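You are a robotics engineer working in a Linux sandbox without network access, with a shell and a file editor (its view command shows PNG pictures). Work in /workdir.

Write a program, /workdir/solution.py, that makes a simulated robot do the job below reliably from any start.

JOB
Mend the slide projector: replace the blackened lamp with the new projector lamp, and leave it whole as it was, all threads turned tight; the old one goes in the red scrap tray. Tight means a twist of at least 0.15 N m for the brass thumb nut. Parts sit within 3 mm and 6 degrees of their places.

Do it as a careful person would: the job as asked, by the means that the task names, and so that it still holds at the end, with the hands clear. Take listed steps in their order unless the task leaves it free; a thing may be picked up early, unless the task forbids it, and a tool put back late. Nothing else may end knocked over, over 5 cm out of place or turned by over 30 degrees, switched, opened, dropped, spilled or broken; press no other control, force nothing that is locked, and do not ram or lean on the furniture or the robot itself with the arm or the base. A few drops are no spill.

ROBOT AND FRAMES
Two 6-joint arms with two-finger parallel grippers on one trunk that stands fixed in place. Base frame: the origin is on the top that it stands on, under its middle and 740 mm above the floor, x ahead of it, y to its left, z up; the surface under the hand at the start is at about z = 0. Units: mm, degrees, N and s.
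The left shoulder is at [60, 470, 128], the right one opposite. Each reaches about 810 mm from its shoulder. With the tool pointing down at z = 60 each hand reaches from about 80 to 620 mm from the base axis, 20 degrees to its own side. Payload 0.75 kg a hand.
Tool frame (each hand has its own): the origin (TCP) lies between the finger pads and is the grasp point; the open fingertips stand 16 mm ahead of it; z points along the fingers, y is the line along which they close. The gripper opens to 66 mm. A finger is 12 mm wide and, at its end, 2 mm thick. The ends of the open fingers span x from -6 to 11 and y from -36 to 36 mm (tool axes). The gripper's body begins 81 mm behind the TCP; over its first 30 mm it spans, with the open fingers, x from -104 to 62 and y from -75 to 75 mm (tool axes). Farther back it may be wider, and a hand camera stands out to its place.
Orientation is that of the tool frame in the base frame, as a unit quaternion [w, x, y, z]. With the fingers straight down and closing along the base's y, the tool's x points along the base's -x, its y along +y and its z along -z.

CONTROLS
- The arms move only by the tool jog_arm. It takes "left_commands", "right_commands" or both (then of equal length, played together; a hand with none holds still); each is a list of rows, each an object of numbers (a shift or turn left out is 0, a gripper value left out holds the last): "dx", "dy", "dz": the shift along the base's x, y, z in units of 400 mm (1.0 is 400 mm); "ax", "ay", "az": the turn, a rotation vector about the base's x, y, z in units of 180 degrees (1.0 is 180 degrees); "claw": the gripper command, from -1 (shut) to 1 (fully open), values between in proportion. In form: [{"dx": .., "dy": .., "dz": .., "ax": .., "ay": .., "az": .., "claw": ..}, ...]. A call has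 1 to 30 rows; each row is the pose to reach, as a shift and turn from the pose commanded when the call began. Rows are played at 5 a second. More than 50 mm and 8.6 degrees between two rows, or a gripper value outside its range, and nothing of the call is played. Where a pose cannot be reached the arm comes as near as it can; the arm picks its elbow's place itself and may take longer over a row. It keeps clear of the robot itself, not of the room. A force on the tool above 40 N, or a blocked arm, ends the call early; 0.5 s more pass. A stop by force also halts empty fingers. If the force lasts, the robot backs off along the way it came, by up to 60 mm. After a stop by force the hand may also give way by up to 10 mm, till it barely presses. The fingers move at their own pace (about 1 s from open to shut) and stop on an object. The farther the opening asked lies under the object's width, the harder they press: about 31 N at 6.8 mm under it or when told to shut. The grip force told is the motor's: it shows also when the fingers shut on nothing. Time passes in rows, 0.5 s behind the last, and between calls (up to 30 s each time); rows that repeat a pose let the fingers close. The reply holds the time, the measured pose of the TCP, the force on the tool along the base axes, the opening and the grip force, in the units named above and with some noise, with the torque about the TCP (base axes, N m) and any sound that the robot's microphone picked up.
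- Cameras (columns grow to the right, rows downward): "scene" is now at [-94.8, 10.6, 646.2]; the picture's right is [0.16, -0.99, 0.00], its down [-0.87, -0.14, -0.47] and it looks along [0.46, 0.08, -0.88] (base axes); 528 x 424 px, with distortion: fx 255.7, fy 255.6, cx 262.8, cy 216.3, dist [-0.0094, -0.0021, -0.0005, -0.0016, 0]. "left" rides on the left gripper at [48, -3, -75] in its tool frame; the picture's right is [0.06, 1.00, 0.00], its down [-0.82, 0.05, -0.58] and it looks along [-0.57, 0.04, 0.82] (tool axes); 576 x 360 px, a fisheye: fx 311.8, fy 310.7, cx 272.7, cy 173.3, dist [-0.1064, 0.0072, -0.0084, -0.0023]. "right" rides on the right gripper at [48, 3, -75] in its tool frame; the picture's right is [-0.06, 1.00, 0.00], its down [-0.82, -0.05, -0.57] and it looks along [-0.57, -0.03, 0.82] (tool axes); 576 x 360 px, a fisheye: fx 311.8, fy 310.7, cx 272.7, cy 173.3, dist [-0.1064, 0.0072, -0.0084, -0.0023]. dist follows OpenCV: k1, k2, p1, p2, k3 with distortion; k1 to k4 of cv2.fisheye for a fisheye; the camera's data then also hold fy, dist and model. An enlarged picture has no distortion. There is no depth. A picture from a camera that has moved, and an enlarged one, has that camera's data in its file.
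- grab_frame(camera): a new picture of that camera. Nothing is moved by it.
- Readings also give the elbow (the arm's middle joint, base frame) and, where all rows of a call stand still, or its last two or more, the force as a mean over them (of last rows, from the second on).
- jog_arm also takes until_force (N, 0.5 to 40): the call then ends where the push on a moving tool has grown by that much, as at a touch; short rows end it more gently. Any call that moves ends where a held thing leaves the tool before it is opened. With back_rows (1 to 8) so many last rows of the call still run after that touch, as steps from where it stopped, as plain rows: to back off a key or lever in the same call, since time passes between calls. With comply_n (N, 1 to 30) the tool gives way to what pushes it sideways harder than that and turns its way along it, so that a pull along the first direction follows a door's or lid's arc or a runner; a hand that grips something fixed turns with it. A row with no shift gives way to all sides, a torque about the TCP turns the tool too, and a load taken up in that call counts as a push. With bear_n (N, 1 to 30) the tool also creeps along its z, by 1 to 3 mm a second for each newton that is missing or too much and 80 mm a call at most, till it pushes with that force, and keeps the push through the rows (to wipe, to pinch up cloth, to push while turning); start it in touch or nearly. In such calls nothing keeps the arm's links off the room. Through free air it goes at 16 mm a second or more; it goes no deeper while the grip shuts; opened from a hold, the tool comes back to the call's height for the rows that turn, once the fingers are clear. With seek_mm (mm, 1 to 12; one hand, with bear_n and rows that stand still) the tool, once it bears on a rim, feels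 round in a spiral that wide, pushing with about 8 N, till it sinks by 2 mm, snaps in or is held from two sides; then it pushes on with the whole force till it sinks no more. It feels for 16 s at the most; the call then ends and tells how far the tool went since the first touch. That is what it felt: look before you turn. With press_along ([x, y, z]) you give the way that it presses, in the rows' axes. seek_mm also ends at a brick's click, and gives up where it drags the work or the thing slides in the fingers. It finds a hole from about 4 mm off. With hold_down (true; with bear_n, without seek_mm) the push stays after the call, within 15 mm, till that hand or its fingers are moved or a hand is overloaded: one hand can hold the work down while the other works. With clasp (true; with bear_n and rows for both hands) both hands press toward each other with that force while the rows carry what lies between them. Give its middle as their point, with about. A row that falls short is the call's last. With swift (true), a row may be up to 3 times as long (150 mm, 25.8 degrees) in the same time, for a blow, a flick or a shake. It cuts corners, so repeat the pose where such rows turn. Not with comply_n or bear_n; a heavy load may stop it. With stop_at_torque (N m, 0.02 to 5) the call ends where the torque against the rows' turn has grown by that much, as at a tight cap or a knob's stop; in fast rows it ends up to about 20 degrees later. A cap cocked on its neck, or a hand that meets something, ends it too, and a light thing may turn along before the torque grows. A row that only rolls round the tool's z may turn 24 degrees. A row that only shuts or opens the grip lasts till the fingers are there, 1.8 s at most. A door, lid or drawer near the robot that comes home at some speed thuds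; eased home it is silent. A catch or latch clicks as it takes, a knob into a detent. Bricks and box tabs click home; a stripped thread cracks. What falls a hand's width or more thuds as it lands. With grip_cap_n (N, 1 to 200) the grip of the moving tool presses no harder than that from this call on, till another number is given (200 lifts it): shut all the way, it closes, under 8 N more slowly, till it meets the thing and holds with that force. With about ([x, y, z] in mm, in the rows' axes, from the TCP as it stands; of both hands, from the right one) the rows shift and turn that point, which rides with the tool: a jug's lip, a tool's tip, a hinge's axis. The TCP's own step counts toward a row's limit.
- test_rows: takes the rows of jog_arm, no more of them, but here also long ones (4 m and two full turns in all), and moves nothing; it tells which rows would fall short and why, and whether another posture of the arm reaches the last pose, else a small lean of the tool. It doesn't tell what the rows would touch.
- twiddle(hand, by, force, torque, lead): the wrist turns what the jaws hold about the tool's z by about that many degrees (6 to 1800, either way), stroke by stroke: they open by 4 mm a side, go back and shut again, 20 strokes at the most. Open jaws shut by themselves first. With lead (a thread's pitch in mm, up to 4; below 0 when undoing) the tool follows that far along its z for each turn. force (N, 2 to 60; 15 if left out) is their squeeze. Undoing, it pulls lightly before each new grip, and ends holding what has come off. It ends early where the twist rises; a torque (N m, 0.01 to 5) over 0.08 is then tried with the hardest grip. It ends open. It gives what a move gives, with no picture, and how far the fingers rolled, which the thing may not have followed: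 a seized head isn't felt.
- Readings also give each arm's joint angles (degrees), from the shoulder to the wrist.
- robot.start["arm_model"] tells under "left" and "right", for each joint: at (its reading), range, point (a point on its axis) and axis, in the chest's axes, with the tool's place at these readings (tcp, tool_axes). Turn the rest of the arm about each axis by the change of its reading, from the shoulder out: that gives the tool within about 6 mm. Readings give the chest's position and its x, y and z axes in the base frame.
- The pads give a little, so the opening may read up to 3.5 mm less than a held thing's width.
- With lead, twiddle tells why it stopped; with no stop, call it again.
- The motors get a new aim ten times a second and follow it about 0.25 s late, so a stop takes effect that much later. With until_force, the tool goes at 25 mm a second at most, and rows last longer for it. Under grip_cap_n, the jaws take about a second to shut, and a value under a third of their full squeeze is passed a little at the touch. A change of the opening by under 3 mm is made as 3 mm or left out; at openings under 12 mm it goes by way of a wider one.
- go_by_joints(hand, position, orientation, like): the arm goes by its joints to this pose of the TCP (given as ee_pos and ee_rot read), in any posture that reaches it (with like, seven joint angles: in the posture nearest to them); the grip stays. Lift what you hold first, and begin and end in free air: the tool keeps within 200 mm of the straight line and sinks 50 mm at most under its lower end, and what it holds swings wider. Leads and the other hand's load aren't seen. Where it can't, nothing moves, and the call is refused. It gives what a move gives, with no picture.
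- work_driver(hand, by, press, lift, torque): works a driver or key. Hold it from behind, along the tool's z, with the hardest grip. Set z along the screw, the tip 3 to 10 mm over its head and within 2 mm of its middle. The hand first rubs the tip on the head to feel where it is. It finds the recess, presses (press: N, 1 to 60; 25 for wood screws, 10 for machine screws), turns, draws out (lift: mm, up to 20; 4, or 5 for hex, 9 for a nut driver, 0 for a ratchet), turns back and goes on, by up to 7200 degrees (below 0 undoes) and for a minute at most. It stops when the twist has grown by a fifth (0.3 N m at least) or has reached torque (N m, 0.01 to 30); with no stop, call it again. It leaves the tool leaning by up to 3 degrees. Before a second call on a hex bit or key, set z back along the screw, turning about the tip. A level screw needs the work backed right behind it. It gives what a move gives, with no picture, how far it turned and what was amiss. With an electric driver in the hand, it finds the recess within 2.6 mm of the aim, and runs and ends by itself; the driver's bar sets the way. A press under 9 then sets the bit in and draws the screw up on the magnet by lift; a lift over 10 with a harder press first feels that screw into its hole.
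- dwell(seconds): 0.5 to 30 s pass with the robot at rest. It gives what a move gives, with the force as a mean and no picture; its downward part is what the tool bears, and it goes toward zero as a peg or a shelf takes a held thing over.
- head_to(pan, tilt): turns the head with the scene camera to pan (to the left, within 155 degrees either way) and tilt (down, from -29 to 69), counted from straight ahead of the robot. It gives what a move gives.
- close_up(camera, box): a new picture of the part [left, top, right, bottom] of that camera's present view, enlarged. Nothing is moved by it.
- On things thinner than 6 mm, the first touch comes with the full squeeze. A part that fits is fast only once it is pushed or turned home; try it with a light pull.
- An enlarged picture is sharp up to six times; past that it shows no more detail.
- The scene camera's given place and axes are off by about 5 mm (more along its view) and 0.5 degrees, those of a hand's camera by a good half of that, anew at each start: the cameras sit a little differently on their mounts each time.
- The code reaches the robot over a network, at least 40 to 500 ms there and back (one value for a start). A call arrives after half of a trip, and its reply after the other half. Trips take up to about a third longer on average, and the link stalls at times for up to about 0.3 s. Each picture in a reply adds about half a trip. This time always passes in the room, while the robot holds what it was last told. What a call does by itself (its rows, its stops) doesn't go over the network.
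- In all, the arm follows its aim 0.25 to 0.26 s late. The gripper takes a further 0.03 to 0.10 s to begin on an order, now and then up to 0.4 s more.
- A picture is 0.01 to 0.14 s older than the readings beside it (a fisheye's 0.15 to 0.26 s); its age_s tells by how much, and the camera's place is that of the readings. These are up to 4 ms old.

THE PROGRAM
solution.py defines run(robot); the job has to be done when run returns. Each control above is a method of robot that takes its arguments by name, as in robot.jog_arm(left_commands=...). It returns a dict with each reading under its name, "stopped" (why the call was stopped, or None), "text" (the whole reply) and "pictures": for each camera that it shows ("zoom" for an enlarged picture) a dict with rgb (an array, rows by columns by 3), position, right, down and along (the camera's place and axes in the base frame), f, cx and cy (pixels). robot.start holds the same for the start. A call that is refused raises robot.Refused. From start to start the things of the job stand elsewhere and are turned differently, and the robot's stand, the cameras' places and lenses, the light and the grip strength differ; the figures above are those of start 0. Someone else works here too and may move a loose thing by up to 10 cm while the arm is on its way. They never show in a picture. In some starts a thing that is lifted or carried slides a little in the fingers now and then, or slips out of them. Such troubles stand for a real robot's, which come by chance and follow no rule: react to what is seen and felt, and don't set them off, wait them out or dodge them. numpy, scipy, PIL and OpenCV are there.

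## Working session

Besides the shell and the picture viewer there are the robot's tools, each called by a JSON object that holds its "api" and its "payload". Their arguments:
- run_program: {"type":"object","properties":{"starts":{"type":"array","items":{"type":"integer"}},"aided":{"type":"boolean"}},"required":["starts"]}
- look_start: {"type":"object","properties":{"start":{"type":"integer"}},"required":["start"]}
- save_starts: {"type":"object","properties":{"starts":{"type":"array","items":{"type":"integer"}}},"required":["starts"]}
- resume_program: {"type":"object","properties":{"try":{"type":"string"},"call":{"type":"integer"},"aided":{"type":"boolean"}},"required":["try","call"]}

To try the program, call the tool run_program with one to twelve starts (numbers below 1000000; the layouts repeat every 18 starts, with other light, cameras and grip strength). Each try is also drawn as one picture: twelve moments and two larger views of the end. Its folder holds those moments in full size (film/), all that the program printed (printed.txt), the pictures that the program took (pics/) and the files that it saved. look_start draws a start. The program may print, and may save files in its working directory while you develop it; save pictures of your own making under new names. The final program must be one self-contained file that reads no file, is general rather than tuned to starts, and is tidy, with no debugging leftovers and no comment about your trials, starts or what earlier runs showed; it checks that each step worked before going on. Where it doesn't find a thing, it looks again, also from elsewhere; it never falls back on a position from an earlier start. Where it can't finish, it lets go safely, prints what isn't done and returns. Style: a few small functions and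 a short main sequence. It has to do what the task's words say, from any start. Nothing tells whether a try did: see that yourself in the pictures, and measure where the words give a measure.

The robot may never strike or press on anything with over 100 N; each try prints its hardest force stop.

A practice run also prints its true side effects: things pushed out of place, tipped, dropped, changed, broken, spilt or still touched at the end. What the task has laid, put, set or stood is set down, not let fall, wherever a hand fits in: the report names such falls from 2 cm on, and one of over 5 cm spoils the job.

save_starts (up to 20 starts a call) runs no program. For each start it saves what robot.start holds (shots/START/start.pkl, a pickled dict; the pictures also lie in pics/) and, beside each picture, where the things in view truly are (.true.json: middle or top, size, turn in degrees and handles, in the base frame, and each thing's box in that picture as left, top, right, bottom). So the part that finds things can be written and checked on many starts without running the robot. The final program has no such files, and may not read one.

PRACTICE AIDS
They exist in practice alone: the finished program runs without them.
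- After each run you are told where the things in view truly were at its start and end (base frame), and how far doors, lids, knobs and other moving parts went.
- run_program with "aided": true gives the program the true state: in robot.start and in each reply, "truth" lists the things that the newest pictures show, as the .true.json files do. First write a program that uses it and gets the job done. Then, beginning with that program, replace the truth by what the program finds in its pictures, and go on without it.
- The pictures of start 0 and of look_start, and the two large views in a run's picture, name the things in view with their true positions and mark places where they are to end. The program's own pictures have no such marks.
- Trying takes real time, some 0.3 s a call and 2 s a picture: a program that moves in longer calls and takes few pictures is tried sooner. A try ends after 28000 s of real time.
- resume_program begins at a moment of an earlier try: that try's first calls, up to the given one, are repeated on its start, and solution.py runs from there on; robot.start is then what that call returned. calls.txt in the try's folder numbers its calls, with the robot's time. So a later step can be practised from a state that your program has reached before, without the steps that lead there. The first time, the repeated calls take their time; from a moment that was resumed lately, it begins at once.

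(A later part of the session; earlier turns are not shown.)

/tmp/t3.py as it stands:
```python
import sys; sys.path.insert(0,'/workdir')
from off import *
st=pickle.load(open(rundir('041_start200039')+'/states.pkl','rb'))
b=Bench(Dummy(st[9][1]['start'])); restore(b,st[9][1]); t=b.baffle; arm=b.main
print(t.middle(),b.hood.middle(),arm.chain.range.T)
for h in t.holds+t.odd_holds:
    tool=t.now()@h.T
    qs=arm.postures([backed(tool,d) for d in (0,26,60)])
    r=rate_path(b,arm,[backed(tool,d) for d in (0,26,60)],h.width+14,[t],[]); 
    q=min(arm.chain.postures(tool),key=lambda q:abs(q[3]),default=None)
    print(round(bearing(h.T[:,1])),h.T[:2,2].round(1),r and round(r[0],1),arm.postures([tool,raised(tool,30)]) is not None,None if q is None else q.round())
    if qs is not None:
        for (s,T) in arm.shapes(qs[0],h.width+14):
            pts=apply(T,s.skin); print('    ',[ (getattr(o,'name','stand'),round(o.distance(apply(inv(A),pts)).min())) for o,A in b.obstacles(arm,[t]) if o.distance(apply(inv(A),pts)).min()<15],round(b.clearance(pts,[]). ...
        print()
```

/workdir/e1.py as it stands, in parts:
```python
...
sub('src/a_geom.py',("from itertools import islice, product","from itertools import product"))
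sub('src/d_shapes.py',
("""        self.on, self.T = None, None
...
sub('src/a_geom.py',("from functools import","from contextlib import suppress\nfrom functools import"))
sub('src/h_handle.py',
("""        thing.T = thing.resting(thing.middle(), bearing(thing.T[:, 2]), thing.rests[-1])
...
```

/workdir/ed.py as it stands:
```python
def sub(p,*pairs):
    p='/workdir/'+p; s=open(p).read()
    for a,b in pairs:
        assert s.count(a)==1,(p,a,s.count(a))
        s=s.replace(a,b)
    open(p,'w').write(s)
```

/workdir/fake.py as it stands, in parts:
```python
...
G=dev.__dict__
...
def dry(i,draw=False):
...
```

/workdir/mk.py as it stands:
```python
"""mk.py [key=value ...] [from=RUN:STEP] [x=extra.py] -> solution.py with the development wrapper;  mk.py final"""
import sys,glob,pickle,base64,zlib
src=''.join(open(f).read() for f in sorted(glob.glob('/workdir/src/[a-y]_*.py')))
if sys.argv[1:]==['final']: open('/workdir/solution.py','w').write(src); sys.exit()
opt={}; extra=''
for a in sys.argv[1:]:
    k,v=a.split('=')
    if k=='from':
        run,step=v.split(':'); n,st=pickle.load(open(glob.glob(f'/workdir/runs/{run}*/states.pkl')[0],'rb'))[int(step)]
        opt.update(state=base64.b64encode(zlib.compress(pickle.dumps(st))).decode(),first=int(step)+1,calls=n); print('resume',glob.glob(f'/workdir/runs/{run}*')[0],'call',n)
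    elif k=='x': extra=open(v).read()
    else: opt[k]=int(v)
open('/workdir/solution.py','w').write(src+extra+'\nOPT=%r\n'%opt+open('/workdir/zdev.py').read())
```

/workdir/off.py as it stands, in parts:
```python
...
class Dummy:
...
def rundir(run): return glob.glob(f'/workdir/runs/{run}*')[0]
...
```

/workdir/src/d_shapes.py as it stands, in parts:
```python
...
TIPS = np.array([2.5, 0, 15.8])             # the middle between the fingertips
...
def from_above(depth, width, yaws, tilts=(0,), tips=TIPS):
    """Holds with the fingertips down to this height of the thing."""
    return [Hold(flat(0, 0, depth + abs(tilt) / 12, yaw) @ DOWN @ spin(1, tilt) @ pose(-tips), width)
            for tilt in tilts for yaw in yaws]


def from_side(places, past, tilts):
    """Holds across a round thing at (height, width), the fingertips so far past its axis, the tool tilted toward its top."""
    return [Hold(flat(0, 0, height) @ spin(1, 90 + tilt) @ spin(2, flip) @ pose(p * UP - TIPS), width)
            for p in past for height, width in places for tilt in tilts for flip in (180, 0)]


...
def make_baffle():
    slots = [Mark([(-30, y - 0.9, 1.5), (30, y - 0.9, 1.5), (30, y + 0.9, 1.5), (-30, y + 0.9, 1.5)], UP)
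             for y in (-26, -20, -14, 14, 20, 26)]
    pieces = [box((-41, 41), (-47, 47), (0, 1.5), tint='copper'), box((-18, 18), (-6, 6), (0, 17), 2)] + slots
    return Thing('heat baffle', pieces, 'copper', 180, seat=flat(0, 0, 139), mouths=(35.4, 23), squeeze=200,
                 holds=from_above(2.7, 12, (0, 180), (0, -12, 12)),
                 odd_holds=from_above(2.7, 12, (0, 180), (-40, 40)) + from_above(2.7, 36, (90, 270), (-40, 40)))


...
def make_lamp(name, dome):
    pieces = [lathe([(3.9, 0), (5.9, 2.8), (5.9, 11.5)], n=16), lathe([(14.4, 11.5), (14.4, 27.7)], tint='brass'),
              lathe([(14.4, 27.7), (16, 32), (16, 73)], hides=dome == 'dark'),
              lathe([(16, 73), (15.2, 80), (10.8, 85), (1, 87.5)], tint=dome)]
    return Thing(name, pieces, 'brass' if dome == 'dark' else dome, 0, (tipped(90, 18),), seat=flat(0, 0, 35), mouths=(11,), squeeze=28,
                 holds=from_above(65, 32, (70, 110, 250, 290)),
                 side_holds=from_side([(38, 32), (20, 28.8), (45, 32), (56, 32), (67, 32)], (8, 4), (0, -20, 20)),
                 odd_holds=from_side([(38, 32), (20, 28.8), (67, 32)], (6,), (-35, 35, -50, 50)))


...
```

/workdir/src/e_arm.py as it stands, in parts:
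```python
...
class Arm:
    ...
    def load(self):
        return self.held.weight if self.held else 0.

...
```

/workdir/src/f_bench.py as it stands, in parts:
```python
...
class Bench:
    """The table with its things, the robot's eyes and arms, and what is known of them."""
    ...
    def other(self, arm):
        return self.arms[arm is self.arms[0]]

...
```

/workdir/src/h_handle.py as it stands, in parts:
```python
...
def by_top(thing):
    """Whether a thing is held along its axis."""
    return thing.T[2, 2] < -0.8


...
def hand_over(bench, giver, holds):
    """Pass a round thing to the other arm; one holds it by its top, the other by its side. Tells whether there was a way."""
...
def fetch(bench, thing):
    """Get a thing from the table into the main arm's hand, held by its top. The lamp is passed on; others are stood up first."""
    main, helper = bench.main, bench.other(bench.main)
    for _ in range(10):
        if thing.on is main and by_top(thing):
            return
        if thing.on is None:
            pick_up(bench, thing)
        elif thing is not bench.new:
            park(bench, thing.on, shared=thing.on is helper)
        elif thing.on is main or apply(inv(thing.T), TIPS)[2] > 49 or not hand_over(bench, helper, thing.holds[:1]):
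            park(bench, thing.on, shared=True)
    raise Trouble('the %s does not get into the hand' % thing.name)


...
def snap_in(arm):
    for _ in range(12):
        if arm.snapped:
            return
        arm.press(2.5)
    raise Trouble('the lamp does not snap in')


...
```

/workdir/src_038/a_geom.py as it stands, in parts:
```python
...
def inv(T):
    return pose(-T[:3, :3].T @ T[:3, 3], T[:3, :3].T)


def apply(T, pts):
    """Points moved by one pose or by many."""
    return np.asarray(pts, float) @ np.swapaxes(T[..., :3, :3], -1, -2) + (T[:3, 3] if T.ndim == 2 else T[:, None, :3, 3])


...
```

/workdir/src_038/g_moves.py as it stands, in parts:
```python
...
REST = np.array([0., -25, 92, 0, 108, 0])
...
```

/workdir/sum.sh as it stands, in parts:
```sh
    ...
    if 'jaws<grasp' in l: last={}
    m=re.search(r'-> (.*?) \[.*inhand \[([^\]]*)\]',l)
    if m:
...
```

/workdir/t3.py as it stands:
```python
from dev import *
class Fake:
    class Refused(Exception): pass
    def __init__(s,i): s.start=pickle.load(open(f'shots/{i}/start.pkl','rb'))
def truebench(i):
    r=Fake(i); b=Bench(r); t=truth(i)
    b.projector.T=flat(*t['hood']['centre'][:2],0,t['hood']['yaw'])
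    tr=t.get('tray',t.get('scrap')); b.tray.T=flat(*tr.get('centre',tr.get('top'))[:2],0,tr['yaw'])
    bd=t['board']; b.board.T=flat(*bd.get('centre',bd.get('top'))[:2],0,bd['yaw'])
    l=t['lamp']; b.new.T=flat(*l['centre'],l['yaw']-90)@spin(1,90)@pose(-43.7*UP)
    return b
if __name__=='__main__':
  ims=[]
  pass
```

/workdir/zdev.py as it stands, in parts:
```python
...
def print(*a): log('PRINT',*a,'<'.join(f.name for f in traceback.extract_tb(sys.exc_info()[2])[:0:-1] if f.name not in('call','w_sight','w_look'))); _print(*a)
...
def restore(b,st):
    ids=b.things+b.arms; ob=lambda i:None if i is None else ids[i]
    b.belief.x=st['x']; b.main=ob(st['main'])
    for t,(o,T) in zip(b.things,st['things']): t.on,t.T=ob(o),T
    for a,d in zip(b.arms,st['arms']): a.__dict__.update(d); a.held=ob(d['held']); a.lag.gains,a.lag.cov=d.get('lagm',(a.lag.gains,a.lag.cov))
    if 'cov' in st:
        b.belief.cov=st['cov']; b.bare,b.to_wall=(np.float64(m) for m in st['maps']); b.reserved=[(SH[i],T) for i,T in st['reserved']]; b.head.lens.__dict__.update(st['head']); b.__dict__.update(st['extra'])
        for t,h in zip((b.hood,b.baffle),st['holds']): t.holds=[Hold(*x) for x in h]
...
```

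```bash
cd /workdir && awk '/STEP 7/,/STEP 8/' runs/041_start200050/log.txt | head -60 | cut -c1-150; cat > /tmp/t5.py <<'E'
import sys; sys.path.insert(0,'/workdir')
from off import *
import dev
st=pickle.load(open(rundir('041_start200050')+'/states.pkl','rb'))
for flip in (0,1):
    b=Bench(Dummy(st[6][1]['start'])); restore(b,st[6][1])
    for a in b.arms: a.q=REST.copy()
    g=b.other(b.main); h=from_side([(20,28.8)],(8,),(0,))[flip]
    g.held=b.new; b.new.on=g; b.new.T=inv(h.T); g.span=g.width=28.8
    dev.__dict__['swing']=lambda *a: 1/0
    try: print(flip,hand_over(b,g,b.new.holds[:1]))
    except ZeroDivisionError: print(flip,'plan')
E
python3 /tmp/t5.py
```

```text
===== STEP 7 put_on ['new lamp'] t 436.5 cpu 43
438.4 l swing<swing<rest B[103.  329.1 188. ] ln[ 0.2 -0.2] j6 -79 lag F[1.0, 1.0, -2.9] Mz-0.05 w44.2/0.0  
440.6 l swing<swing<rest B[284.6 472.4 345. ] ln[5.7 1.6] j6 -0 lag F[-3.1, -1.1, -4.3] Mz-0.06 w44.2/0.1  
442.4 r jaws<grip<pick B[ 281.5 -470.9  339.9] ln[4.7 1.4] j6 0 lag[-1.5 -0.2  3.6  0.1] F[1.9, -0.1, 2.2] Mz-0.07 w42.0/0.1  
444.9 r swing<swing<reach B[  80.7 -288.2   90. ] ln[-0. -0.] j6 108 lag F[1.3, 4.4, 0.2] Mz-0.07 w42.0/0.0  
  FIT52 r look<measure<grip 0.87 n296 0.0s  | lamp board 0.90 [ 0.1  3.8 -0.3  0.1 -0.4  0.5]
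   -> lamp board [ 112.6 -308.     9.2] axis [-0.  0.  1.] yaw -114 err [-1.6 -3.   1.8] tilt [0]
  FIT53 r look<measure<grip 0.91 n349 0.2s  | new lamp 0.95 [-0.4  4.4  1.6 -0.7 -0.6 -0.2]
   -> new lamp [ 105.5 -277.1   24. ] axis [0.97 0.23 0.01] yaw -52 err [-2.5 -2.9  0. ] tilt [90]
446.6 r jaws<grip<pick B[  80.8 -288.6   89.6] ln[ 0.1 -0. ] j6 108 lag[-0.7  1.5  2.2  0.6] F[0.1, 3.1, -0.3] Mz-0.03 w42.0/0.0  
447.8 r go<reach<grip B[  80.2 -284.3   57.4] ln[ 0.5 -0.3] j6 107 lag[-0.6  1.1 -0.5  0.2] F[0.8, 1.4, 3.4] Mz0.02 w42.0/0.1  
  FIT54 r look<measure<grip 0.90 n289 0.0s  | lamp board 0.93 [-0.8  1.1  0.1 -0.1  0.2 -0.4]
   -> lamp board [ 111.8 -307.     9.2] axis [0. 0. 1.] yaw -114 err [-0.8 -4.   1.8] tilt [0]
  FIT55 r look<measure<grip 0.93 n377 0.0s  | new lamp 0.97 [-0.2  0.7  0.1  1.3  0.4 -0. ]
   -> new lamp [ 105.3 -276.5   24.1] axis [0.97 0.23 0.  ] yaw 83 err [-2.3 -3.5 -0.1] tilt [90]
449.0 r go<settle<grip B[  80.  -283.7   58.3] ln[-0.   1.1] j6 108 lag[ 0.3  1.3  1.2 -0.1] F[0.1, 5.2, 0.0] Mz-0.01 w42.0/0.0  
450.1 r go<feel<grip B[  79.9 -283.4   48.9] ln[0.  1.2] j6 108 lag[ 0.1  0.4 -0.6 -0.5] F[0.6, 0.2, 2.2] Mz0.01 w42.0/0.0  
451.0 r go<feel<grip B[  80.  -283.4   39.7] ln[-0.1  1.1] j6 108 lag[ 0.1  0.6 -0.4  0.1] F[0.9, 1.2, 2.4] Mz-0.01 w42.0/0.0  
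451.8 r go<feel<grip B[  80.1 -282.9   30.9] ln[0.1 1.5] j6 108 lag[-1.2  0.3 -0.1  0.4] F[0.9, 1.0, 2.7] Mz-0.03 w42.0/0.0  
453.2 r jaws<grasp<grip B[  79.9 -283.    30.5] ln[0.1 1.4] j6 108 lag[-1.   0.4  0.3  0.3] F[0.8, 1.1, 4.4] Mz-0.04 w27.7/26.0  
454.0 r jaws<grasp<grip B[  79.8 -283.1   30.5] ln[0.1 1.4] j6 108 lag[-0.9  0.5  0.3  0.3] F[0.6, 0.8, 3.9] Mz-0.05 w27.7/25.9  
455.6 r go<lift_out<pick B[  79.5 -284.2   38.6] ln[0.2 1.2] j6 108 lag[ 0.3  7.3  6.  -0.1] F[0.5, 0.1, -4.7] Mz0.03 w27.7/26.1  
456.6 r go<settle<lift_out B[  79.9 -283.8   39. ] ln[0.  1.3] j6 108 lag[ 0.8  6.8  5.6 -0.1] F[0.6, -0.2, -4.2] Mz0.04 w27.7/26.0  
457.8 r go<lift_out<pick B[  79.8 -283.3   60.2] ln[-0.   1.3] j6 108 lag[ 0.8  6.5  6.1 -0.1] F[1.2, -1.1, -3.8] Mz0.0 w27.7/26.0  
  FIT56 r look<lift_out<pick 0.97 n360 0.1s  | new lamp 0.99 [ 1.1  0.6  0.4  0.4  0.1 -0.3]
   -> new lamp [ 105.  -276.    53.7] axis [0.97 0.24 0.  ] yaw 94 inhand [ 8.9  0.1 18.9] [ 1.   -0.01  0.  ] err [-2.  -4.  -0.7] tilt [90]
462.3 r swing<swing<put B[379.  -45.6 185.4] ln[0.2 0.2] j6 -89 lag F[-8.1, -11.4, -5.4] Mz0.1 w27.7/26.0  
463.4 r swing<swing<put B[401.1 -15.2  71.1] ln[0.1 0.3] j6 -89 lag F[0.7, 1.0, 1.5] Mz-0.03 w27.7/26.2  
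  FIT57 r look<put<park 0.95 n364 0.0s  | new lamp 0.99 [ 0.1  0.   0.2  0.2  0.2 -0. ]
   -> new lamp [378.4   0.3  63.9] axis [-0.83  0.56  0.  ] yaw -154 inhand [ 8.7  0.1 18.8] [ 1.   -0.01 -0.  ] err [-1.4  0.7 -0.9] tilt [90]
465.0 r go<put<park B[402.3 -15.5  37.8] ln[0.6 0.2] j6 -90 lag[ 3.4 -0.1  7.5 -0.5] F[1.9, 2.0, 1.6] Mz0.08 w27.7/26.4  
466.6 r go<feel<put B[402.1 -15.9  33.8] ln[0.5 0.3] j6 -90 lag[ 4.3  2.2 22.3 -0.6] F[8.6, 12.0, -0.8] Mz0.02 w27.7/26.0  
468.4 r go<feel<put B[403.4 -15.8  32.6] ln[0.5 0.7] j6 -90 lag[ 2.7  1.6  8.8 -0.4] F[-1.1, -0.2, 1.8] Mz0.01 w27.7/25.6  
469.7 r go<feel<put B[403.6 -15.4  31.2] ln[0.6 0.8] j6 -90 lag[-0.1  3.4  9.   0.3] F[1.4, -0.4, 0.8] Mz0.07 w27.7/26.1  
470.9 r go<feel<put B[403.3 -16.   27.5] ln[0.5 0.7] j6 -90 lag[-0.6  2.8  7.2  0.6] F[0.5, 2.3, 2.0] Mz-0.04 w27.7/25.5  
471.9 r go<feel<put B[403.1 -16.   26.5] ln[0.5 0.5] j6 -90 lag[ 1.6  5.6 11.2  0.6] F[-7.9, -11.2, -1.1] Mz-0.05 w27.7/25.9  
473.3 r go<feel<put B[403.4 -15.6  23.7] ln[0.5 0.7] j6 -90 lag[-0.7  2.5  6.   0.5] F[1.8, 2.0, 5.5] Mz-0.07 w27.7/25.6  
474.3 r go<feel<put B[403.5 -15.5  23.7] ln[0.5 0.7] j6 -90 lag[-0.8  2.4  3.5  0.5] F[-0.3, -1.1, 4.9] Mz-0.05 w27.7/25.6  
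475.2 r go<put<park B[403.5 -15.4  23.7] ln[0.5 0.7] j6 -90 lag[0.2 2.5 6.3 0.4] F[-2.9, -3.7, 4.7] Mz-0.07 w27.7/25.9  
476.6 r jaws<let_go<put B[402.9 -15.5  23.8] ln[0.4 0.7] j6 -90 lag[0.8 2.6 6.2 0.4] F[0.1, -0.4, 0.0] Mz-0.03 w41.7/0.1  
478.4 r go<let_go<put B[403.  -15.9  62. ] ln[0.4 0.6] j6 -89 lag[ 1.9  5.2 28.2  0.1] F[-0.7, 0.3, -3.5] Mz0.0 w41.7/0.0  
  FIT58 r look<check<park 0.90 n363 0.2s  | new lamp 0.96 [-6.  -8.9 -0.8 -0.5  0.8  0.8]
   -> new lamp [375.   -8.5  17.2] axis [-0.83  0.55  0.01] yaw -150 err [-1.   0.5 -1.2] tilt [90]
480.6 r swing<swing<rest B[381.4 -44.6 177.7] ln[0.5 0.7] j6 -89 lag F[0.1, -0.2, -2.9] Mz-0.04 w41.7/0.1  
482.7 r swing<swing<rest B[ 281.8 -469.7  341.2] ln[4.7 1.4] j6 -0 lag F[3.2, 0.3, 4.3] Mz-0.09 w41.7/0.0  
484.4 l jaws<grip<pick B[285.9 473.2 346.5] ln[6.1 1.7] j6 0 lag[-0.4  0.3  3.8  0.4] F[-0.4, 0.6, 0.1] Mz-0.04 w44.2/0.0  
486.7 l swing<swing<reach B[317.7  76.3 296.8] ln[21.7 -1.1] j6 35 lag F[-3.1, 6.4, -4.9] Mz-0.05 w44.2/0.1  
488.0 l swing<swing<reach B[353.6 -10.5  85.6] ln[21.1 -3.1] j6 35 lag F[-0.1, -0.5, 2.3] Mz0.05 w44.2/0.1  
  FIT59 l look<measure<grip 0.92 n321 0.0s  | new lamp 0.95 [ 0.4 -1.1 -3.1  0.7 -0.1 -0.4]
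   -> new lamp [375.4  -9.6  14.1] axis [-0.83  0.56  0.01] yaw 159 err [-1.4  1.6  1.9] tilt [90]
490.5 l jaws<grip<pick B[353.6 -10.1  82.3] ln[21.1 -2.9] j6 35 lag[ 3.5 -0.5  8.7 -0. ] F[-1.8, 3.2, 0.5] Mz0.07 w44.2/0.0  
493.7 l swing<swing<reach B[344.   26.7 156.7] ln[22.2 -1.2] j6 -143 lag F[3.4, -8.4, 1.5] Mz0.09 w44.2/0.1  
494.8 l swing<swing<reach B[349.3   0.2  49.2] ln[20.9 -2.7] j6 -143 lag F[0.5, -0.6, 2.0] Mz-0.04 w44.2/0.1  
  FIT60 l look<measure<grip 0.85 n376 0.0s  | new lamp 0.87 [ 0.4  0.6 -0.9 -1.1 -0.2  0.1]
   -> new lamp [375.8  -9.   13.2] axis [-0.83  0.56 -0.  ] yaw -123 err [-1.8  1.   2.8] tilt [90]
495.9 l go<settle<grip B[350.5   1.4  45.8] ln[21.  -3.8] j6 -142 lag[ 4.  -1.5 21.   0.3] F[3.5, -7.7, -1.0] Mz-0.02 w44.2/0.0  
497.2 l go<feel<grip B[354.1   2.3  36.8] ln[21.  -3.9] j6 -143 lag[ 4.  -1.3  6.7 -0.1] F[-0.7, 1.3, 2.4] Mz0.07 w44.2/0.1  
498.1 l go<feel<grip B[358.4   0.4  29.5] ln[21.3 -3.7] j6 -142 lag[ 5.  -3.9 10.5  0.3] F[-2.6, 7.0, 1.1] Mz0.0 w44.2/0.0  
498.9 l go<feel<grip B[360.1  -0.2  23.3] ln[21.2 -3.8] j6 -142 lag[ 4.1 -3.2  9.4  0.5] F[-2.1, 4.9, 1.1] Mz-0.03 w44.2/0.1  
500.3 l jaws<grasp<grip B[360.5  -0.9  23.7] ln[21.3 -3.9] j6 -142 lag[ 3.7 -2.5  9.   0.3] F[-3.1, 5.3, 1.9] Mz-0.09 w30.5/26.1  
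0 plan
1 plan
```

```bash
cd /workdir && cp -r src src_041 && python3 - <<'E'
from ed import sub
sub('src/d_shapes.py',
("""                 side_holds=from_side([(38, 32), (20, 28.8), (45, 32), (56, 32), (67, 32)], (8, 4), (0, -20, 20)),
                 odd_holds=from_side([(38, 32), (20, 28.8), (67, 32)], (6,), (-35, 35, -50, 50)))""",
"""                 side_holds=from_side([(38, 32), (20, 28.8), (45, 32)], (8, 4), (0, -20, 20)),
                 odd_holds=from_side([(56, 32), (67, 32)], (8, 4), (0, -20, 20)) +
                 from_side([(38, 32), (20, 28.8), (67, 32)], (6,), (-35, 35, -50, 50)))"""),
("""                 odd_holds=from_above(2.7, 12, (0, 180), (-40, 40)) + from_above(2.7, 36, (90, 270), (-40, 40)))""",
"""                 odd_holds=from_above(2.7, 12, (0, 180), (-6, 6, -40, 40)) + from_above(2.7, 36, (90, 270), (0, -12, 12, -40, 40)))"""))
sub('src/h_handle.py',("    for _ in range(10):\n        if thing.on is main and by_top(thing):","    for _ in range(12):\n        if thing.on is main and by_top(thing):"))
E
python3 /tmp/t3.py | grep -v '^   '; (timeout 550 python3 fake.py /tmp/p.png 0 1 2 3 4 5 6 7 8 > /tmp/f1.txt 2>&1 & timeout 550 python3 fake.py /tmp/p2.png 9 10 11 12 13 14 15 16 17 > /tmp/f2.txt 2>&1; wait); cut -c1-200 /tmp/f1.txt /tmp/f2.txt
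```

```text
[237.01 479.69   8.69] [298.55 359.87  75.17] [[-175. -104.    2. -175. -105. -175.]
 [ 175.   70.  178.  175.  126.  175.]]
90 [0. 0.] -12.1 True [ -3. -17. 153.  -1.  45. 150.]
-90 [0. 0.] -5.4 True [ -2. -17. 152.  -1.  45. -30.]
90 [0.2 0. ] -11.2 True [  3.  -9. 146.  -6.  55. 160.]
-90 [-0.2  0. ] -4.4 True [-11. -24. 159.  12.  37. -48.]
90 [-0.2  0. ] -33.2 True [-13. -25. 160.  12.  37. 131.]
-90 [ 0.2 -0. ] -15.6 True [  3.  -8. 145.  -6.  55. -20.]
90 [0.1 0. ] -1.5 True [  0. -13. 149.  -4.  50. 155.]
-90 [-0.1  0. ] -0.4 True [ -6. -21. 156.   5.  41. -37.]
90 [-0.1  0. ] -26.9 True [ -7. -22. 156.   5.  41. 142.]
-90 [ 0.1 -0. ] -10.9 True [  1. -12. 149.  -4.  50. -24.]
90 [0.6 0. ] -47.5 True [ 10.  12. 130. -12.  77. 169.]
-90 [-0.6  0. ] None False None
90 [-0.6  0. ] None False None
-90 [ 0.6 -0. ] -48.4 True [ 11.  13. 130. -11.  77. -11.]
180 [0. 0.] -6.9 True [  -2.  -17.  153.   -1.   45. -119.]
0 [0. 0.] -5.5 True [ -3. -17. 152.  -1.  45.  59.]
180 [0.  0.2] 0.8 True [ -13.  -11.  148.   11.   52. -138.]
0 [-0.  -0.2] -13.0 True [ 10. -20. 156. -17.  43.  85.]
180 [-0.  -0.2] -15.1 True [ 12. -20. 156. -17.  43. -93.]
0 [0.  0.2] -0.8 True [-14. -11. 148.  11.  52.  41.]
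180 [0.  0.6] -12.0 True [ -28.    8.  137.   22.   72. -159.]
0 [-0.  -0.6] -33.4 True [ 44.  -9. 159. -48.  55. 144.]
180 [-0.  -0.6] -34.5 True [ 46.  -8. 159. -48.  55. -35.]
0 [0.  0.6] -12.0 True [-29.   9. 136.  22.  72.  20.]
0 left ok calls 290 swings 70 t 7 []
1 left ok calls 290 swings 70 t 15 ['way5/4/1s', 'pass the new lamp on:54/-4']
2 left ok calls 291 swings 71 t 8 []
3 left ok calls 298 swings 78 t 14 ['pass the new lamp on:54/-4']
4 left ok calls 317 swings 76 t 7 ['put the old lamp down:144/-8']
5 left ok calls 290 swings 70 t 6 []
6 left ok calls 294 swings 74 t 6 []
7 left ok calls 293 swings 73 t 9 []
8 right ok calls 291 swings 71 t 11 []
9 left ok calls 314 swings 73 t 14 ['way2/2/0s', 'way2/2/0s', 'way5/2/0s', 'way5/2/0s', 'way2/3/0s']
10 right ok calls 293 swings 73 t 7 []
11 left ok calls 319 swings 78 t 7 []
12 right ok calls 286 swings 66 t 7 []
13 left ok calls 317 swings 76 t 11 ['put the old lamp down:144/-6']
14 left ok calls 318 swings 77 t 10 ['way5/3/0s', 'way5/3/0s']
15 left ok calls 296 swings 76 t 14 ['way2/3/0s', 'way5/3/1s']
16 right ok calls 324 swings 83 t 20 ['put the old lamp down:144/-1', 'take the new lamp:108/-7', 'take the new lamp:108/-11', 'take the new lamp:108/-2', 'take the new lamp:108/-2', 'take the new lam
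17 left ok calls 292 swings 72 t 6 ['way5/3/0s']
```

```bash
cd /workdir && cat > /tmp/t6.py <<'E'
import sys; sys.path.insert(0,'/workdir')
from fake import *
oh=G['hand_over']
def h(b,g,holds):
    T=inv(g.held.T); print('  hand_over',g.side,g.held.name,apply(T,TIPS).round(1),T[:3,2].round(2),T[:3,0].round(2)); r=oh(b,g,holds); print('   ->',r); return r
G['hand_over']=h
for i in map(int,sys.argv[1:]): dry(i)
E
python3 /tmp/t6.py 1 3 16 | cut -c1-400; for r in runs/041_start*; do echo $r $(( ${r##*start} % 18 )) $(awk '/STEP 7/,/STEP 8/' $r/log.txt | grep -m1 inhand | sed 's/.*inhand//' | cut -c1-45); done
```

```text
  hand_over right new lamp [ 7.5  0.  17.3] [ 0.94 -0.   -0.34] [-0.34 -0.   -0.94]
   -> True
1 left ok calls 290 swings 70 t 13 ['way5/4/1s', 'pass the new lamp on:54/-4']
  hand_over right new lamp [ 7.5 -0.  17.3] [ 0.94  0.   -0.34] [-0.34  0.   -0.94]
   -> True
3 left ok calls 298 swings 78 t 13 ['pass the new lamp on:54/-4']
  hand_over right old lamp [-0. -0. 65.] [ 0. -0. -1.] [-0.34 -0.94  0.  ]
   -> True
  hand_over left new lamp [ 4.  0. 20.] [ 1. -0.  0.] [-0.  0.  1.]
   -> True
16 right ok calls 324 swings 83 t 19 ['put the old lamp down:144/-1', 'take the new lamp:108/-7', 'take the new lamp:108/-11', 'take the new lamp:108/-2', 'take the new lamp:108/-2', 'take the new lamp:108/-2', 'take the new lamp:108/-2']
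runs/041_start200019 3 [ 7.7 -0.6 17.7] [ 0.94 -0. -0.35] err [ 7
runs/041_start200020 4 [10. -0.1 38.6] [1. 0. 0.] err [-1.7 0.1 -
runs/041_start200024 8 [ 4.8 0. 21.9] [ 0.94 -0. 0.34] err [-2
runs/041_start200028 12 [ 8.9 -0.2 56.1] [ 1. -0.01 0.01] err [ 2
runs/041_start200030 14 [ 8.5 -0.3 19.6] [ 1. -0. -0.] err [ 2.3 -1.
runs/041_start200034 0 [ 8.6 -0.3 42.2] [0.94 0.01 0.35] err [-0.4
runs/041_start200035 1 [ 6.3 0.8 19.2] [ 1. 0.01 -0. ] err [ 0
runs/041_start200036 2 [ 9.2 0.4 38.7] [ 1. -0. 0.] err [-4.7 -1.
runs/041_start200039 5 [ 7.1 -0.2 36.7] [1. 0.01 0. ] err [0.9 2
runs/041_start200040 6 [ 9.1 0.3 36.5] [ 1. -0.01 -0. ] err [-4
runs/041_start200043 9 [ 7.4 -0.4 66.7] [1. 0. 0.] err [-4.3 0.7
runs/041_start200050 16 [ 8.9 0.1 18.9] [ 1. -0.01 0. ] err [-2
```

```bash
cd /workdir && cat src/b_fit.py; ls src; python3 mk.py final; python3 -m pyflakes solution.py 2>&1 | head; awk 'length>130{print FILENAME": "FNR": "length}' solution.py | wc -l; awk 'length>120' solution.py | wc -l
```

```text
# ---------------------------------------------------------------- shapes, and fitting them to pictures

class Solid:
    """A convex piece. Its sharp edges always show, its blunt ones only as an outline."""

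    def __init__(self, pts, tint=None, sharp=40., hides=True, shows=True):
        self.pts = np.asarray(pts, float)
        self.tint, self.hides, self.shows = tint, hides, shows
        hull = ConvexHull(self.pts)
        self.planes = np.unique(hull.equations.round(5) + (0, 0, 0, 0.1), axis=0)
        face, corner = np.nonzero(hull.neighbors > np.arange(len(hull.neighbors))[:, None])
        sides = np.stack([hull.equations[face, :3], hull.equations[hull.neighbors[face, corner], :3]], 1)
        ends = np.stack([hull.simplices[face, (corner + 1) % 3], hull.simplices[face, (corner + 2) % 3]], 1)
        bend = (sides[:, 0] * sides[:, 1]).sum(1)
        real = bend < 0.99999
        self.ends, self.sides = ends[real], sides[real]
        self.sharp = bend[real] < np.cos(np.radians(sharp))
        self.centre = (self.pts.max(0) + self.pts.min(0)) / 2
        self.radius = np.linalg.norm(self.pts - self.centre, axis=1).max()

    def edges(self, eye):
        facing = np.einsum('nsk,nk->ns', self.sides, eye - self.pts[self.ends[:, 0]]) > 0
        return self.ends[(facing[:, 0] != facing[:, 1]) | (self.sharp & facing[:, 0])]

    def span(self, eye, rays):
        """Where the rays enter and leave the piece, in units of their length."""
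        slope = rays @ self.planes[:, :3].T
        with np.errstate(divide='ignore', invalid='ignore'):
            t = -(self.planes[:, :3] @ eye + self.planes[:, 3]) / np.where(slope == 0, 1e-12, slope)
        return np.where(slope < 0, t, -1e9).max(1), np.where(slope >= 0, t, 1e9).min(1)


class Mark:
    """A line on a surface that faces along `normal`: a hole's rim, a slot, a seam."""
    hides, shows, tint = False, True, None

    def __init__(self, pts, normal, closed=True):
        self.pts, self.normal = np.asarray(pts, float), np.asarray(normal, float)
        i = np.arange(len(self.pts) - (not closed))
        self.ends = np.stack([i, (i + 1) % len(self.pts)], 1)

    def edges(self, eye):
        return self.ends[unit(eye - self.pts[self.ends[:, 0]]) @ self.normal > 0.08]


def box(x, y, z, round_=0., **kw):
    corners = np.array([(a, b, c) for a in x for b in y for c in z], float)
    if not round_:
        return Solid(corners, **kw)
    out = np.sign(corners - corners.mean(0))
    ball = unit([(i, j, 3 - i - j) for i in range(4) for j in range(4 - i)])
    return Solid(((corners - round_ * out)[:, None] + round_ * out[:, None] * ball).reshape(-1, 3), **kw)


def ring(r, h, at=(0, 0), axis='z', n=32):
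    a = np.arange(n) * 2 * np.pi / n
    u, v, w = at[0] + r * np.cos(a), at[1] + r * np.sin(a), np.full(n, float(h))
    return np.column_stack({'z': (u, v, w), 'x': (w, u, v), 'y': (u, w, v)}[axis])


def lathe(profile, at=(0, 0), axis='z', n=32, **kw):
    return Solid(np.vstack([ring(r, h, at, axis, n) for r, h in profile]), **kw)


def hidden(things, q, slack=0.8):
    """Which of the points q lie behind a piece of things = [(pieces, pose)], all in the camera's frame."""
    out = np.zeros(len(q), bool)
    far = np.linalg.norm(q, axis=1)
    for pieces, T in things:
        eye, rays = inv(T)[:3, 3], (q / far[:, None]) @ T[:3, :3]
        for s in pieces:
            if s.hides:
                to = s.centre - eye
                near = np.nonzero(~out & (to @ to - (rays @ to) ** 2 < s.radius ** 2))[0]
                if len(near):
                    enter, leave = s.span(eye, rays[near])
                    out[near[(np.minimum(leave, far[near]) - np.maximum(enter, 0) > slack)]] = True
    return out


def outline(view, things, used, step):
    """Points about `step` pixels apart on the visible edges of the used things.

    Rows: thing, piece, first corner, second corner, way between them, point (3), way ahead (3)."""
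    rows = []
    for k in used:
        pieces, T = things[k]
        eye = inv(T)[:3, 3]
        for j, s in enumerate(pieces):
            ends = s.edges(eye) if s.shows else ()
            if not len(ends):
                continue
            a, b = s.pts[ends[:, 0]], s.pts[ends[:, 1]]
            qa, qb = apply(T, a), apply(T, b)
            size = np.linalg.norm(view.pixels(qa) - view.pixels(qb), axis=1)
            size = np.where((qa[:, 2] > 8) & (qb[:, 2] > 8), np.minimum(size, 2000), 0)
            total = np.cumsum(size)
            at = np.arange(step / 2, total[-1], step)
            e = np.searchsorted(total, at)
            t = (1 - (total[e] - at) / size[e])[:, None]
            rows.append(np.column_stack([np.full(len(e), k), np.full(len(e), j), ends[e], t,
                                         a[e] + t * (b[e] - a[e]), unit(b[e] - a[e])]))
    rows = np.vstack(rows) if rows else np.zeros((0, 11))
    q = placed(rows, [T for _, T in things])
    keep = view.inside(view.pixels(q), 3) & (q[:, 2] > 0.42 * np.linalg.norm(q, axis=1))
    rows, q = rows[keep], q[keep]
    return rows[~hidden(things, q)]


def placed(rows, poses, ahead=0.):
    T = np.asarray(poses)[rows[:, 0].astype(int)]
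    return np.einsum('nij,nj->ni', T[:, :3, :3], rows[:, 5:8] + ahead * rows[:, 8:11]) + T[:, :3, 3]


def tones(view):
    """The picture in tones that make edges in shade and in light about equally strong."""
    if not hasattr(view, 'tones'):
        rgb = cv2.GaussianBlur(view.rgb.astype(np.float32), (0, 0), 0.8)
        t = np.log(rgb + 0.25 * np.median(rgb) + 4)
        grey = t.mean(2, keepdims=True)
        view.tones = np.ascontiguousarray(grey + 1.6 * (t - grey))
    return view.tones


def across(view, rows, poses, reach):
    """Pixels and normals of outline points, and the strength of edges up to `reach` pixels to both sides."""
    uv = view.pixels(placed(rows, poses))
    along = unit(view.pixels(placed(rows, poses, 0.2)) - uv)
    normal = along[:, ::-1] * (1, -1)
    s = np.arange(-reach - 2, reach + 3)
    total = 0
    for side in (-2, -1, 0, 1, 2):
        at = (uv + side * along)[:, None] + s[None, :, None] * normal[:, None]
        total = total + cv2.remap(tones(view), at.astype(np.float32), None, cv2.INTER_LINEAR,
                                  borderMode=cv2.BORDER_REPLICATE) / 5
    return uv, normal, np.linalg.norm(total[:, 2:] - total[:, :-2], axis=2) / 2


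EDGE = 0.022        # strength from which a change of tone counts as an edge


def match(view, rows, poses, spread):
    """For each outline point the likeliest edge: its pixel, the normal and a weight."""
    reach = int(2.5 * spread + 2)
    uv, normal, g = across(view, rows, poses, reach)
    mid = g[:, 1:-1]
    s = np.arange(-reach, reach + 1)
    clear = mid ** 2 / (mid ** 2 + (2 * EDGE) ** 2)
    score = np.where((mid >= g[:, :-2]) & (mid > g[:, 2:]) & (mid > EDGE / 2), clear, 0) * np.exp(-0.5 * (s / spread) ** 2)
    best, i = score.argmax(1), np.arange(len(uv))
    lo, top, hi = g[i, best], g[i, best + 1], g[i, best + 2]
    off = s[best] + np.clip(0.5 * (hi - lo) / np.maximum(2 * top - lo - hi, 1e-9), -0.5, 0.5)
    return uv + off[:, None] * normal, normal, np.where(score[i, best] > 0, clear[i, best], 0)


class Fit:
    """Moves the things in one or more views till their edges lie on the pictures' edges.

    scenes(x) gives for each view its things as [(pieces, pose in the camera's frame)]; x is drawn
    toward 0 with the given spread; `used` tells which things count, the others only hide."""

    def __init__(self, views, scenes, spread, used, x=None, steps=(8, 5, 3, 2, 1.5, 1.5), gap_px=5):
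        spread = np.asarray(spread, float)
        prior = np.diag(spread ** -2.) if spread.ndim == 1 else np.linalg.inv(spread)
        self.views, self.scenes = views, scenes
        self.x = np.zeros(len(prior)) if x is None else np.array(x, float)
        self.info = np.zeros_like(prior)
        for px in steps:
            self.rows = [outline(v, s, used, gap_px * (2 if px > 3 else 1)) for v, s in zip(views, scenes(self.x))]
            if sum(map(len, self.rows)) < 6:
                self.off = self.weight = self.thing = np.zeros(0)
                break
            self.found = [match(v, r, [T for _, T in s], px) if len(r) else (np.zeros((0, 2)),) * 2 + (np.zeros(0),)
                          for v, r, s in zip(views, self.rows, scenes(self.x))]
            self.weight = np.concatenate([f[2] for f in self.found])
            self.thing = np.concatenate([r[:, 0] for r in self.rows])
            start, off = self.x, self.misses(self.x)
            J = np.column_stack([(self.misses(start + d) - off) / 0.01 for d in 0.01 * np.eye(len(start))])
            for _ in range(4):
                self.off = off + J @ (self.x - start)
                w = self.weight / (1 + (self.off / (0.5 * px)) ** 2) / (4 * max(px / 1.5, 1))
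                self.info = J.T @ (J * w[:, None])
                self.x = self.x - np.linalg.solve(self.info + prior, J.T @ (w * self.off) + prior @ self.x)
        self.cov = np.linalg.inv(self.info + prior)

    def misses(self, x):
        return np.concatenate([((v.pixels(placed(r, [T for _, T in s])) - f[0]) * f[1]).sum(1)
                               for v, r, s, f in zip(self.views, self.rows, self.scenes(x), self.found)])

    def share(self, thing=None, px=1.2):
        """The part of the outline (of that thing) that lies on an edge; a short outline counts less."""
        of = self.thing == thing if thing is not None else self.thing >= 0
        return float(np.sum((np.abs(self.off[of]) < px) & (self.weight[of] > 0.15)) / max(of.sum(), 30))


def shifts(view, things, used, reach, most=4):
    """The turns of the camera (about its own x and y) that best slide the outline onto edges."""
    rows = outline(view, things, used, 8)
    if len(rows) < 6:
        return [np.zeros(3)]
    uv, normal, _ = across(view, rows, [T for _, T in things], 1)
    gx, gy = (cv2.Sobel(tones(view), cv2.CV_32F, i, 1 - i) / 8 for i in (1, 0))
    way = np.round(np.arctan2(normal[:, 1], normal[:, 0]) / np.pi * 8).astype(int) % 8
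    score = np.zeros((2 * reach + 1,) * 2, np.float32)
    for k in set(way):
        c, s = np.cos(k * np.pi / 8), np.sin(k * np.pi / 8)
        g = np.maximum(((c * gx + s * gy) ** 2 - 3 * (c * gy - s * gx) ** 2).sum(2), 0).astype(np.float32)
        g = np.pad(cv2.GaussianBlur(cv2.dilate(g / (g + 4 * EDGE ** 2), np.ones((3, 3))), (0, 0), 2.5), reach)
        for u, v in uv[way == k].round().astype(int):
            score += g[v:v + 2 * reach + 1, u:u + 2 * reach + 1]
    v, u = np.nonzero(score >= cv2.dilate(score, np.ones((11, 11))))
    best = np.argsort(-score[v, u])[:most]
    a, b = view.rays(uv.mean(0) + np.column_stack([u[best], v[best]]) - reach), view.rays(uv.mean(0))
    return list(np.degrees(np.cross(a, b)))


# ---------------------------------------------------------------- colours, and finding things by them
# Tints are log(red / green) and log(blue / green), counted from the table's in the same camera.

TINTS = {'teal': (-0.15, 0.08), 'brass': (0.27, -0.7), 'red': (0.75, 0.), 'blue': (-0.24, 0.55), 'wood': (0.25, -0.15),
         'copper': (0.5, -0.4), 'steel': (0.06, 0.17), 'dark': None}


def hues(view):
    if not hasattr(view, 'hues'):
        t = np.log(cv2.GaussianBlur(view.rgb.astype(np.float32), (0, 0), 1.) + 4)
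        view.hues = np.dstack([t[..., 0] - t[..., 1], t[..., 2] - t[..., 1], t[..., 1]])
    return view.hues


def table_hue(view):
    """The commonest colour of what lies in front of the robot."""
    spots = np.mgrid[0:450:8, -400:400:8, 0:1].reshape(3, -1).T
    q = apply(inv(view.T), spots)
    uv = view.pixels(q).round().astype(int)
    uv = uv[view.inside(uv) & (q[:, 2] > 50)]
    seen = hues(view)[uv[:, 1], uv[:, 0]]
    seen = seen[seen[:, 2] > np.percentile(seen[:, 2], 80) - 0.6]
    hue = np.median(seen, 0)
    for reach in (0.12, 0.08, 0.05, 0.05):
        hue = np.median(seen[np.linalg.norm(seen[:, :2] - hue[:2], axis=1) < reach], 0)
    return hue


def tinted(view, table, tint):
    """For each pixel, from 0 to 1, how well it shows this tint."""
    off = hues(view) - table.astype(np.float32)
    light = np.clip(2.5 * off[..., 2] + 2.6, 0, 1)
    if tint == 'dark':
        return 1 - np.clip(2.5 * off[..., 2] + 1.7, 0, 1)
    if tint == 'table':
        return light * np.exp(-0.5 * ((off[..., :2] ** 2).sum(2) / 0.04 ** 2 + np.maximum(off[..., 2], 0) ** 2 / 0.2 ** 2))
    want = np.float32(TINTS[tint])
    much = np.clip(off[..., :2] @ want / (want @ want), 0.7, 1.7)
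    near = np.exp(-0.5 * ((off[..., :2] - much[..., None] * want) ** 2).sum(2) / (0.02 + 0.2 * norm(want)) ** 2)
    return near * light if tint == 'steel' else near


def paint(view, scene, value=lambda piece: 1):
    """A picture of scene = [(pieces, pose in the camera's frame)], each piece with its value."""
    out = np.zeros((view.h, view.w), np.uint8)
    pieces = [(s, apply(T, s.pts)) for some, T in scene for s in some if isinstance(s, Solid)]
    for s, q in sorted(pieces, key=lambda p: -np.linalg.norm(p[1], axis=1).mean()):
        if q[:, 2].max() > 20:
            cv2.fillConvexPoly(out, cv2.convexHull(np.clip(view.pixels(q), -4000, 4000).round().astype(np.int32)), value(s))
    return out


def on_level(view, uv, z):
    """Where the ray through a pixel is at this height."""
    ray = view.T[:3, :3] @ view.rays(np.asarray(uv, float))
    return view.T[:3, 3] + ray * (z - view.T[2, 3]) / min(ray[2], -0.05)


def guesses(view, thing, parts, others, likely):
    """Poses of a thing on the table (with its parts, [(pieces, pose on it)]) that suit the colours, best first.

    others: what else is known to be in the picture; likely(point) tells where the thing may be."""
    names, table, eye = list(TINTS), table_hue(view), inv(view.T)
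    unknown = cv2.dilate(paint(view, others), np.ones((3, 3))) > 0
    maps = {k: np.where(unknown, 0, 2 * tinted(view, table, k) ** 0.5 - 1).astype(np.float32)
            for k in {s.tint for some, _ in parts for s in some if s.tint}}
    _, _, stats, centres = cv2.connectedComponentsWithStats(np.uint8(maps[thing.tint] > 0.3))
    blobs = [centres[i] for i in np.argsort(-stats[:, 4]) if i and stats[i, 4] > 5]
    out = []
    for rest in thing.rests:
        middle = apply(rest, thing.centre)
        period = thing.period if rest[2, 2] ** 2 > 0.5 else 360
        for seed in [p for p in (on_level(view, uv, middle[2]) for uv in blobs[:60]) if likely(p)][:5]:
            for yaw in np.arange(0, max(period, 1), 12):
                T = thing.resting(seed, yaw, rest)
                drawn = paint(view, [(some, eye @ T @ at) for some, at in parts], lambda s: names.index(s.tint) + 1 if s.tint else 99)
                cover, shift = slide(drawn, {names.index(k) + 1: m for k, m in maps.items()})
                out.append((cover, pose(on_level(view, view.pixels(apply(eye, seed)) + shift, seed[2]) - seed) @ T))
    distinct = []
    for cover, T in sorted(out, key=lambda g: -g[0]):
        if cover > 0.05 and likely(apply(T, thing.centre)) and all(norm(gap(T, other) * (1, 1, 1, 0.8, 0.8, 0.8)) > 30 for other in distinct):
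            distinct.append(T)
        if len(distinct) == 4:
            break
    return distinct


def slide(drawn, maps):
    """How well, from -1 to 1, a drawing's values can be laid on their maps, and the shift that does it."""
    x, y, w, h = cv2.boundingRect(drawn)
    if w * h < 9 or w * h > drawn.size * 0.9:
        return -1., np.zeros(2)
    r, total, weight = int(0.5 * max(w, h)) + 2, 0, 0
    for value, m in maps.items():
        mask = np.float32(drawn[y:y + h, x:x + w] == value)
        if mask.any():
            window = cv2.getRectSubPix(m, (w + 2 * r, h + 2 * r), (x + (w - 1) / 2, y + (h - 1) / 2))
            total = total + cv2.matchTemplate(window, mask, cv2.TM_CCORR) / mask.sum() ** 0.7
            weight += mask.sum() ** 0.3
    if not weight:
        return -1., np.zeros(2)
    _, best, _, at = cv2.minMaxLoc(total)
    return best / weight, np.array(at, float) - r
a_geom.py
b_fit.py
c_kin.py
d_shapes.py
e_arm.py
f_bench.py
g_moves.py
h_handle.py
i_main.py
python3.13: No module named pyflakes
19
57
```

```bash
cd /workdir && cat > unused.py <<'E'
import ast,re,sys
src=open('solution.py').read(); t=ast.parse(src)
names=[n.id for n in ast.walk(t) if isinstance(n,ast.Name) and isinstance(n.ctx,ast.Load)]+[n.attr for n in ast.walk(t) if isinstance(n,ast.Attribute) and isinstance(n.ctx,ast.Load)]
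for n in ast.walk(t):
    if isinstance(n,(ast.FunctionDef,ast.ClassDef)) and n.name not in names and not n.name.startswith('__'): print('unused def',n.name)
    if isinstance(n,(ast.Import,ast.ImportFrom)):
        for a in n.names:
            if (a.asname or a.name) not in names: print('unused import',a.name)
    if isinstance(n,ast.Attribute) and isinstance(n.ctx,ast.Store) and n.attr not in names: print('unused attr',n.attr)
    if isinstance(n,ast.FunctionDef):
        loads={m.id for m in ast.walk(n) if isinstance(m,ast.Name) and isinstance(m.ctx,ast.Load)}
        for m in ast.walk(n):
            if isinstance(m,ast.Name) and isinstance(m.ctx,ast.Store) and m.id not in loads and m.id!='_': print('unused var',n.name,m.id)
        for a in n.args.args:
            if a.arg not in loads and a.arg!='self': print('unused arg',n.name,a.arg)
        if n.end_lineno-n.lineno>28: print('long',n.name,n.end_lineno-n.lineno)
for n in t.body:
    if isinstance(n,ast.Assign):
        for m in ast.walk(n.targets[0]):
            if isinstance(m,ast.Name) and m.id not in names: print('unused const',m.id)
# default arguments never overridden
calls=[c for c in ast.walk(t) if isinstance(c,ast.Call)]
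for cls in [t]+[c for c in t.body if isinstance(c,ast.ClassDef)]:
  for n in cls.body:
    if isinstance(n,ast.FunctionDef) and n.args.defaults:
        nm=cls.name if n.name=='__init__' else n.name; args=[a.arg for a in n.args.args if a.arg!='self']
        cs=[c for c in calls if getattr(c.func,'id',getattr(c.func,'attr',''))==nm]
        for i,a in list(enumerate(args))[-len(n.args.defaults):]:
            if not any(len(c.args)>i or any(isinstance(x,ast.Starred) for x in c.args) or a in [k.arg for k in c.keywords] or None in [k.arg for k in c.keywords] for c in cs): print('default never changed',nm,a)
print(sum(isinstance(n,ast.FunctionDef) for n in ast.walk(t)),'functions')
E
python3 unused.py; awk 'length>125{print FNR": "$0}' solution.py
```

```text
unused import lru_cache
long hand_over 33
long fit 35
long sight 31
default never changed hidden slack
default never changed tighten step
default never changed Mark closed
default never changed Fit gap_px
215 functions
436:                 drawn = paint(view, [(some, eye @ T @ at) for some, at in parts], lambda s: names.index(s.tint) + 1 if s.tint else 99)
441:         if cover > 0.05 and likely(apply(T, thing.centre)) and all(norm(gap(T, other) * (1, 1, 1, 0.8, 0.8, 0.8)) > 30 for other in distinct):
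508:         a, b, c = np.degrees([np.arctan2(M[1, 2], M[0, 2]), np.arccos(np.clip(M[2, 2], -1, 1)), np.arctan2(M[2, 1], -M[2, 0])])
653:                  odd_holds=from_above(2.7, 12, (0, 180), (-6, 6, -40, 40)) + from_above(2.7, 36, (90, 270), (0, -12, 12, -40, 40)))
657:     pieces = [lathe([(23, 0), (23, 26.3)]), Mark(ring(20, 26.3), UP), lathe([(22.3, 26.5), (22.3, 73)], hides=False, shows=False),
670:     return Thing(name, pieces, 'brass' if dome == 'dark' else dome, 0, (tipped(90, 18),), seat=flat(0, 0, 35), mouths=(11,), squeeze=28,
680:     walls = [((-65, -50, 0), (-62, 50, 30)), ((62, -50, 0), (65, 50, 30)), ((-65, -50, 0), (65, -47, 30)), ((-65, 47, 0), (65, 50, 30))]
697:     finger = Shape([Solid(np.vstack([corners[[0, -2, -1]].reshape(-1, 3) + d for d in product((-1, 1), (-0.8, 0.8), (0.6,))]))],
708: POLE = Shape([Solid([(x - z * 0.3, y, z) for x in (-26, 26) for y in (-26, 26) for z in (0, 520)]), box((-48, 48), (-48, 48), (0, 20))],
709:              [((-48, -48, 0), (48, 48, 20))] + [((-50 - z * 0.3, -26, z), (26 - z * 0.3, 26, z + 80)) for z in range(0, 640, 80)])
712: FOOT = Shape(FOOT.pieces, [*FOOT.boxes, ((-76, -76, -128), (76, 76, 62)), ((-100, -100, -128), (100, 100, -30))])    # the arms keep off
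797:         self.gains = np.array([[0, 0, 0, 0.3, 0], [0, 0.6, 0.3, 0.35, 0.15], [0, 0.6, 0.3, 0.35, 0.15]] + [[0, 0.6, 0.6, 0.1, 0]] * 3)
836:         self.width, self.push, self.torque = reply[s + '_gripper_width'], reply[s + '_force'][2], np.array(reply[s + '_ft_torque'])
864:         return [(FINGERS[s], tool @ pose((0, s * half, 0))) for s in FINGERS] + [(HAND, tool), (FOREARM, fore), (UPPER_ARM, upper)]
945:         """Step along `way` to goal and beyond, till something keeps the tool `give` mm behind. Returns how far goal still is."""
1043:         self.nuts, self.hood, self.baffle, self.chimney = [make_nut(-38), make_nut(38)], make_hood(), make_baffle(), make_chimney()
1103:             best = max(best, (fit.share(None if whole or len(things) > 1 else 0, max(1.2, 0.35 * px)), fit), key=lambda b: b[0])
1171:         starts = [np.r_[tips - rot(turn).T @ tips, np.zeros(4)] for turn in shifts(view, scenes(np.zeros(7))[0], (0, 1), 70, 3)]
1175:             self.learn([((arm.side,), lambda x: x[30:] - mount - fit.x[:6], fit.cov[:6, :6] + np.diag([0.3] * 3 + [0.1] * 3) ** 2)])
1183:         likely = lambda p: self.clearance(p[None], taken)[0] > 5 and (norm(p) < 750 if near is None else norm((p - near)[:2]) < 170)
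1355:     views = [facing(arm, point, roll, tilt, far + more) for more in (0, 40, 80, 130) for tilt in range(least, 60, 12) for roll in rolls]
1392:     over_seat = thing.seat is not None and norm((thing.middle() - apply(projector.now() @ thing.seat, thing.centre))[:2]) < 60
1409:     views = [((0, 30), 0, 290, 7.), ((80, 50), 0, 220, 5.), ((0, 30), 24, 220, 3.), ((-80, -50), 0, 220, 3.), ((130, -130, 0), 0, 220, 3.)]
1622:     cost += 4 * np.maximum(np.sort(thing.size)[1] / 2 + 60 - bench.clearance(np.c_[cells, np.full(len(cells), 5)], shapes), 0)
1637:     put(bench, arm, parking(bench, arm, np.array([300, 0]), bench.arms) if shared else parking(bench, arm, bench.projector.now()[:3, 3]))
1645:     upper, turns, holds = (giver, top_turns, turned(holds, side_turns)) if by_top(thing) else (taker, side_turns, turned(holds, top_turns))
1659:     meetings = [flat(*p, bearing(upper.chain.shoulder - p)) @ spin(1, lean) @ pose(-50 * UP) for lean in (45, 30, 60) for p in spots]
1695:     """Get a thing from the table into the main arm's hand, held by its top. The lamp is passed on; others are stood up first."""
1894:     """With the hardest grip, turn on till the nut is well tight or the fingers slip. Returns the twist, less the wrist's friction."""
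```

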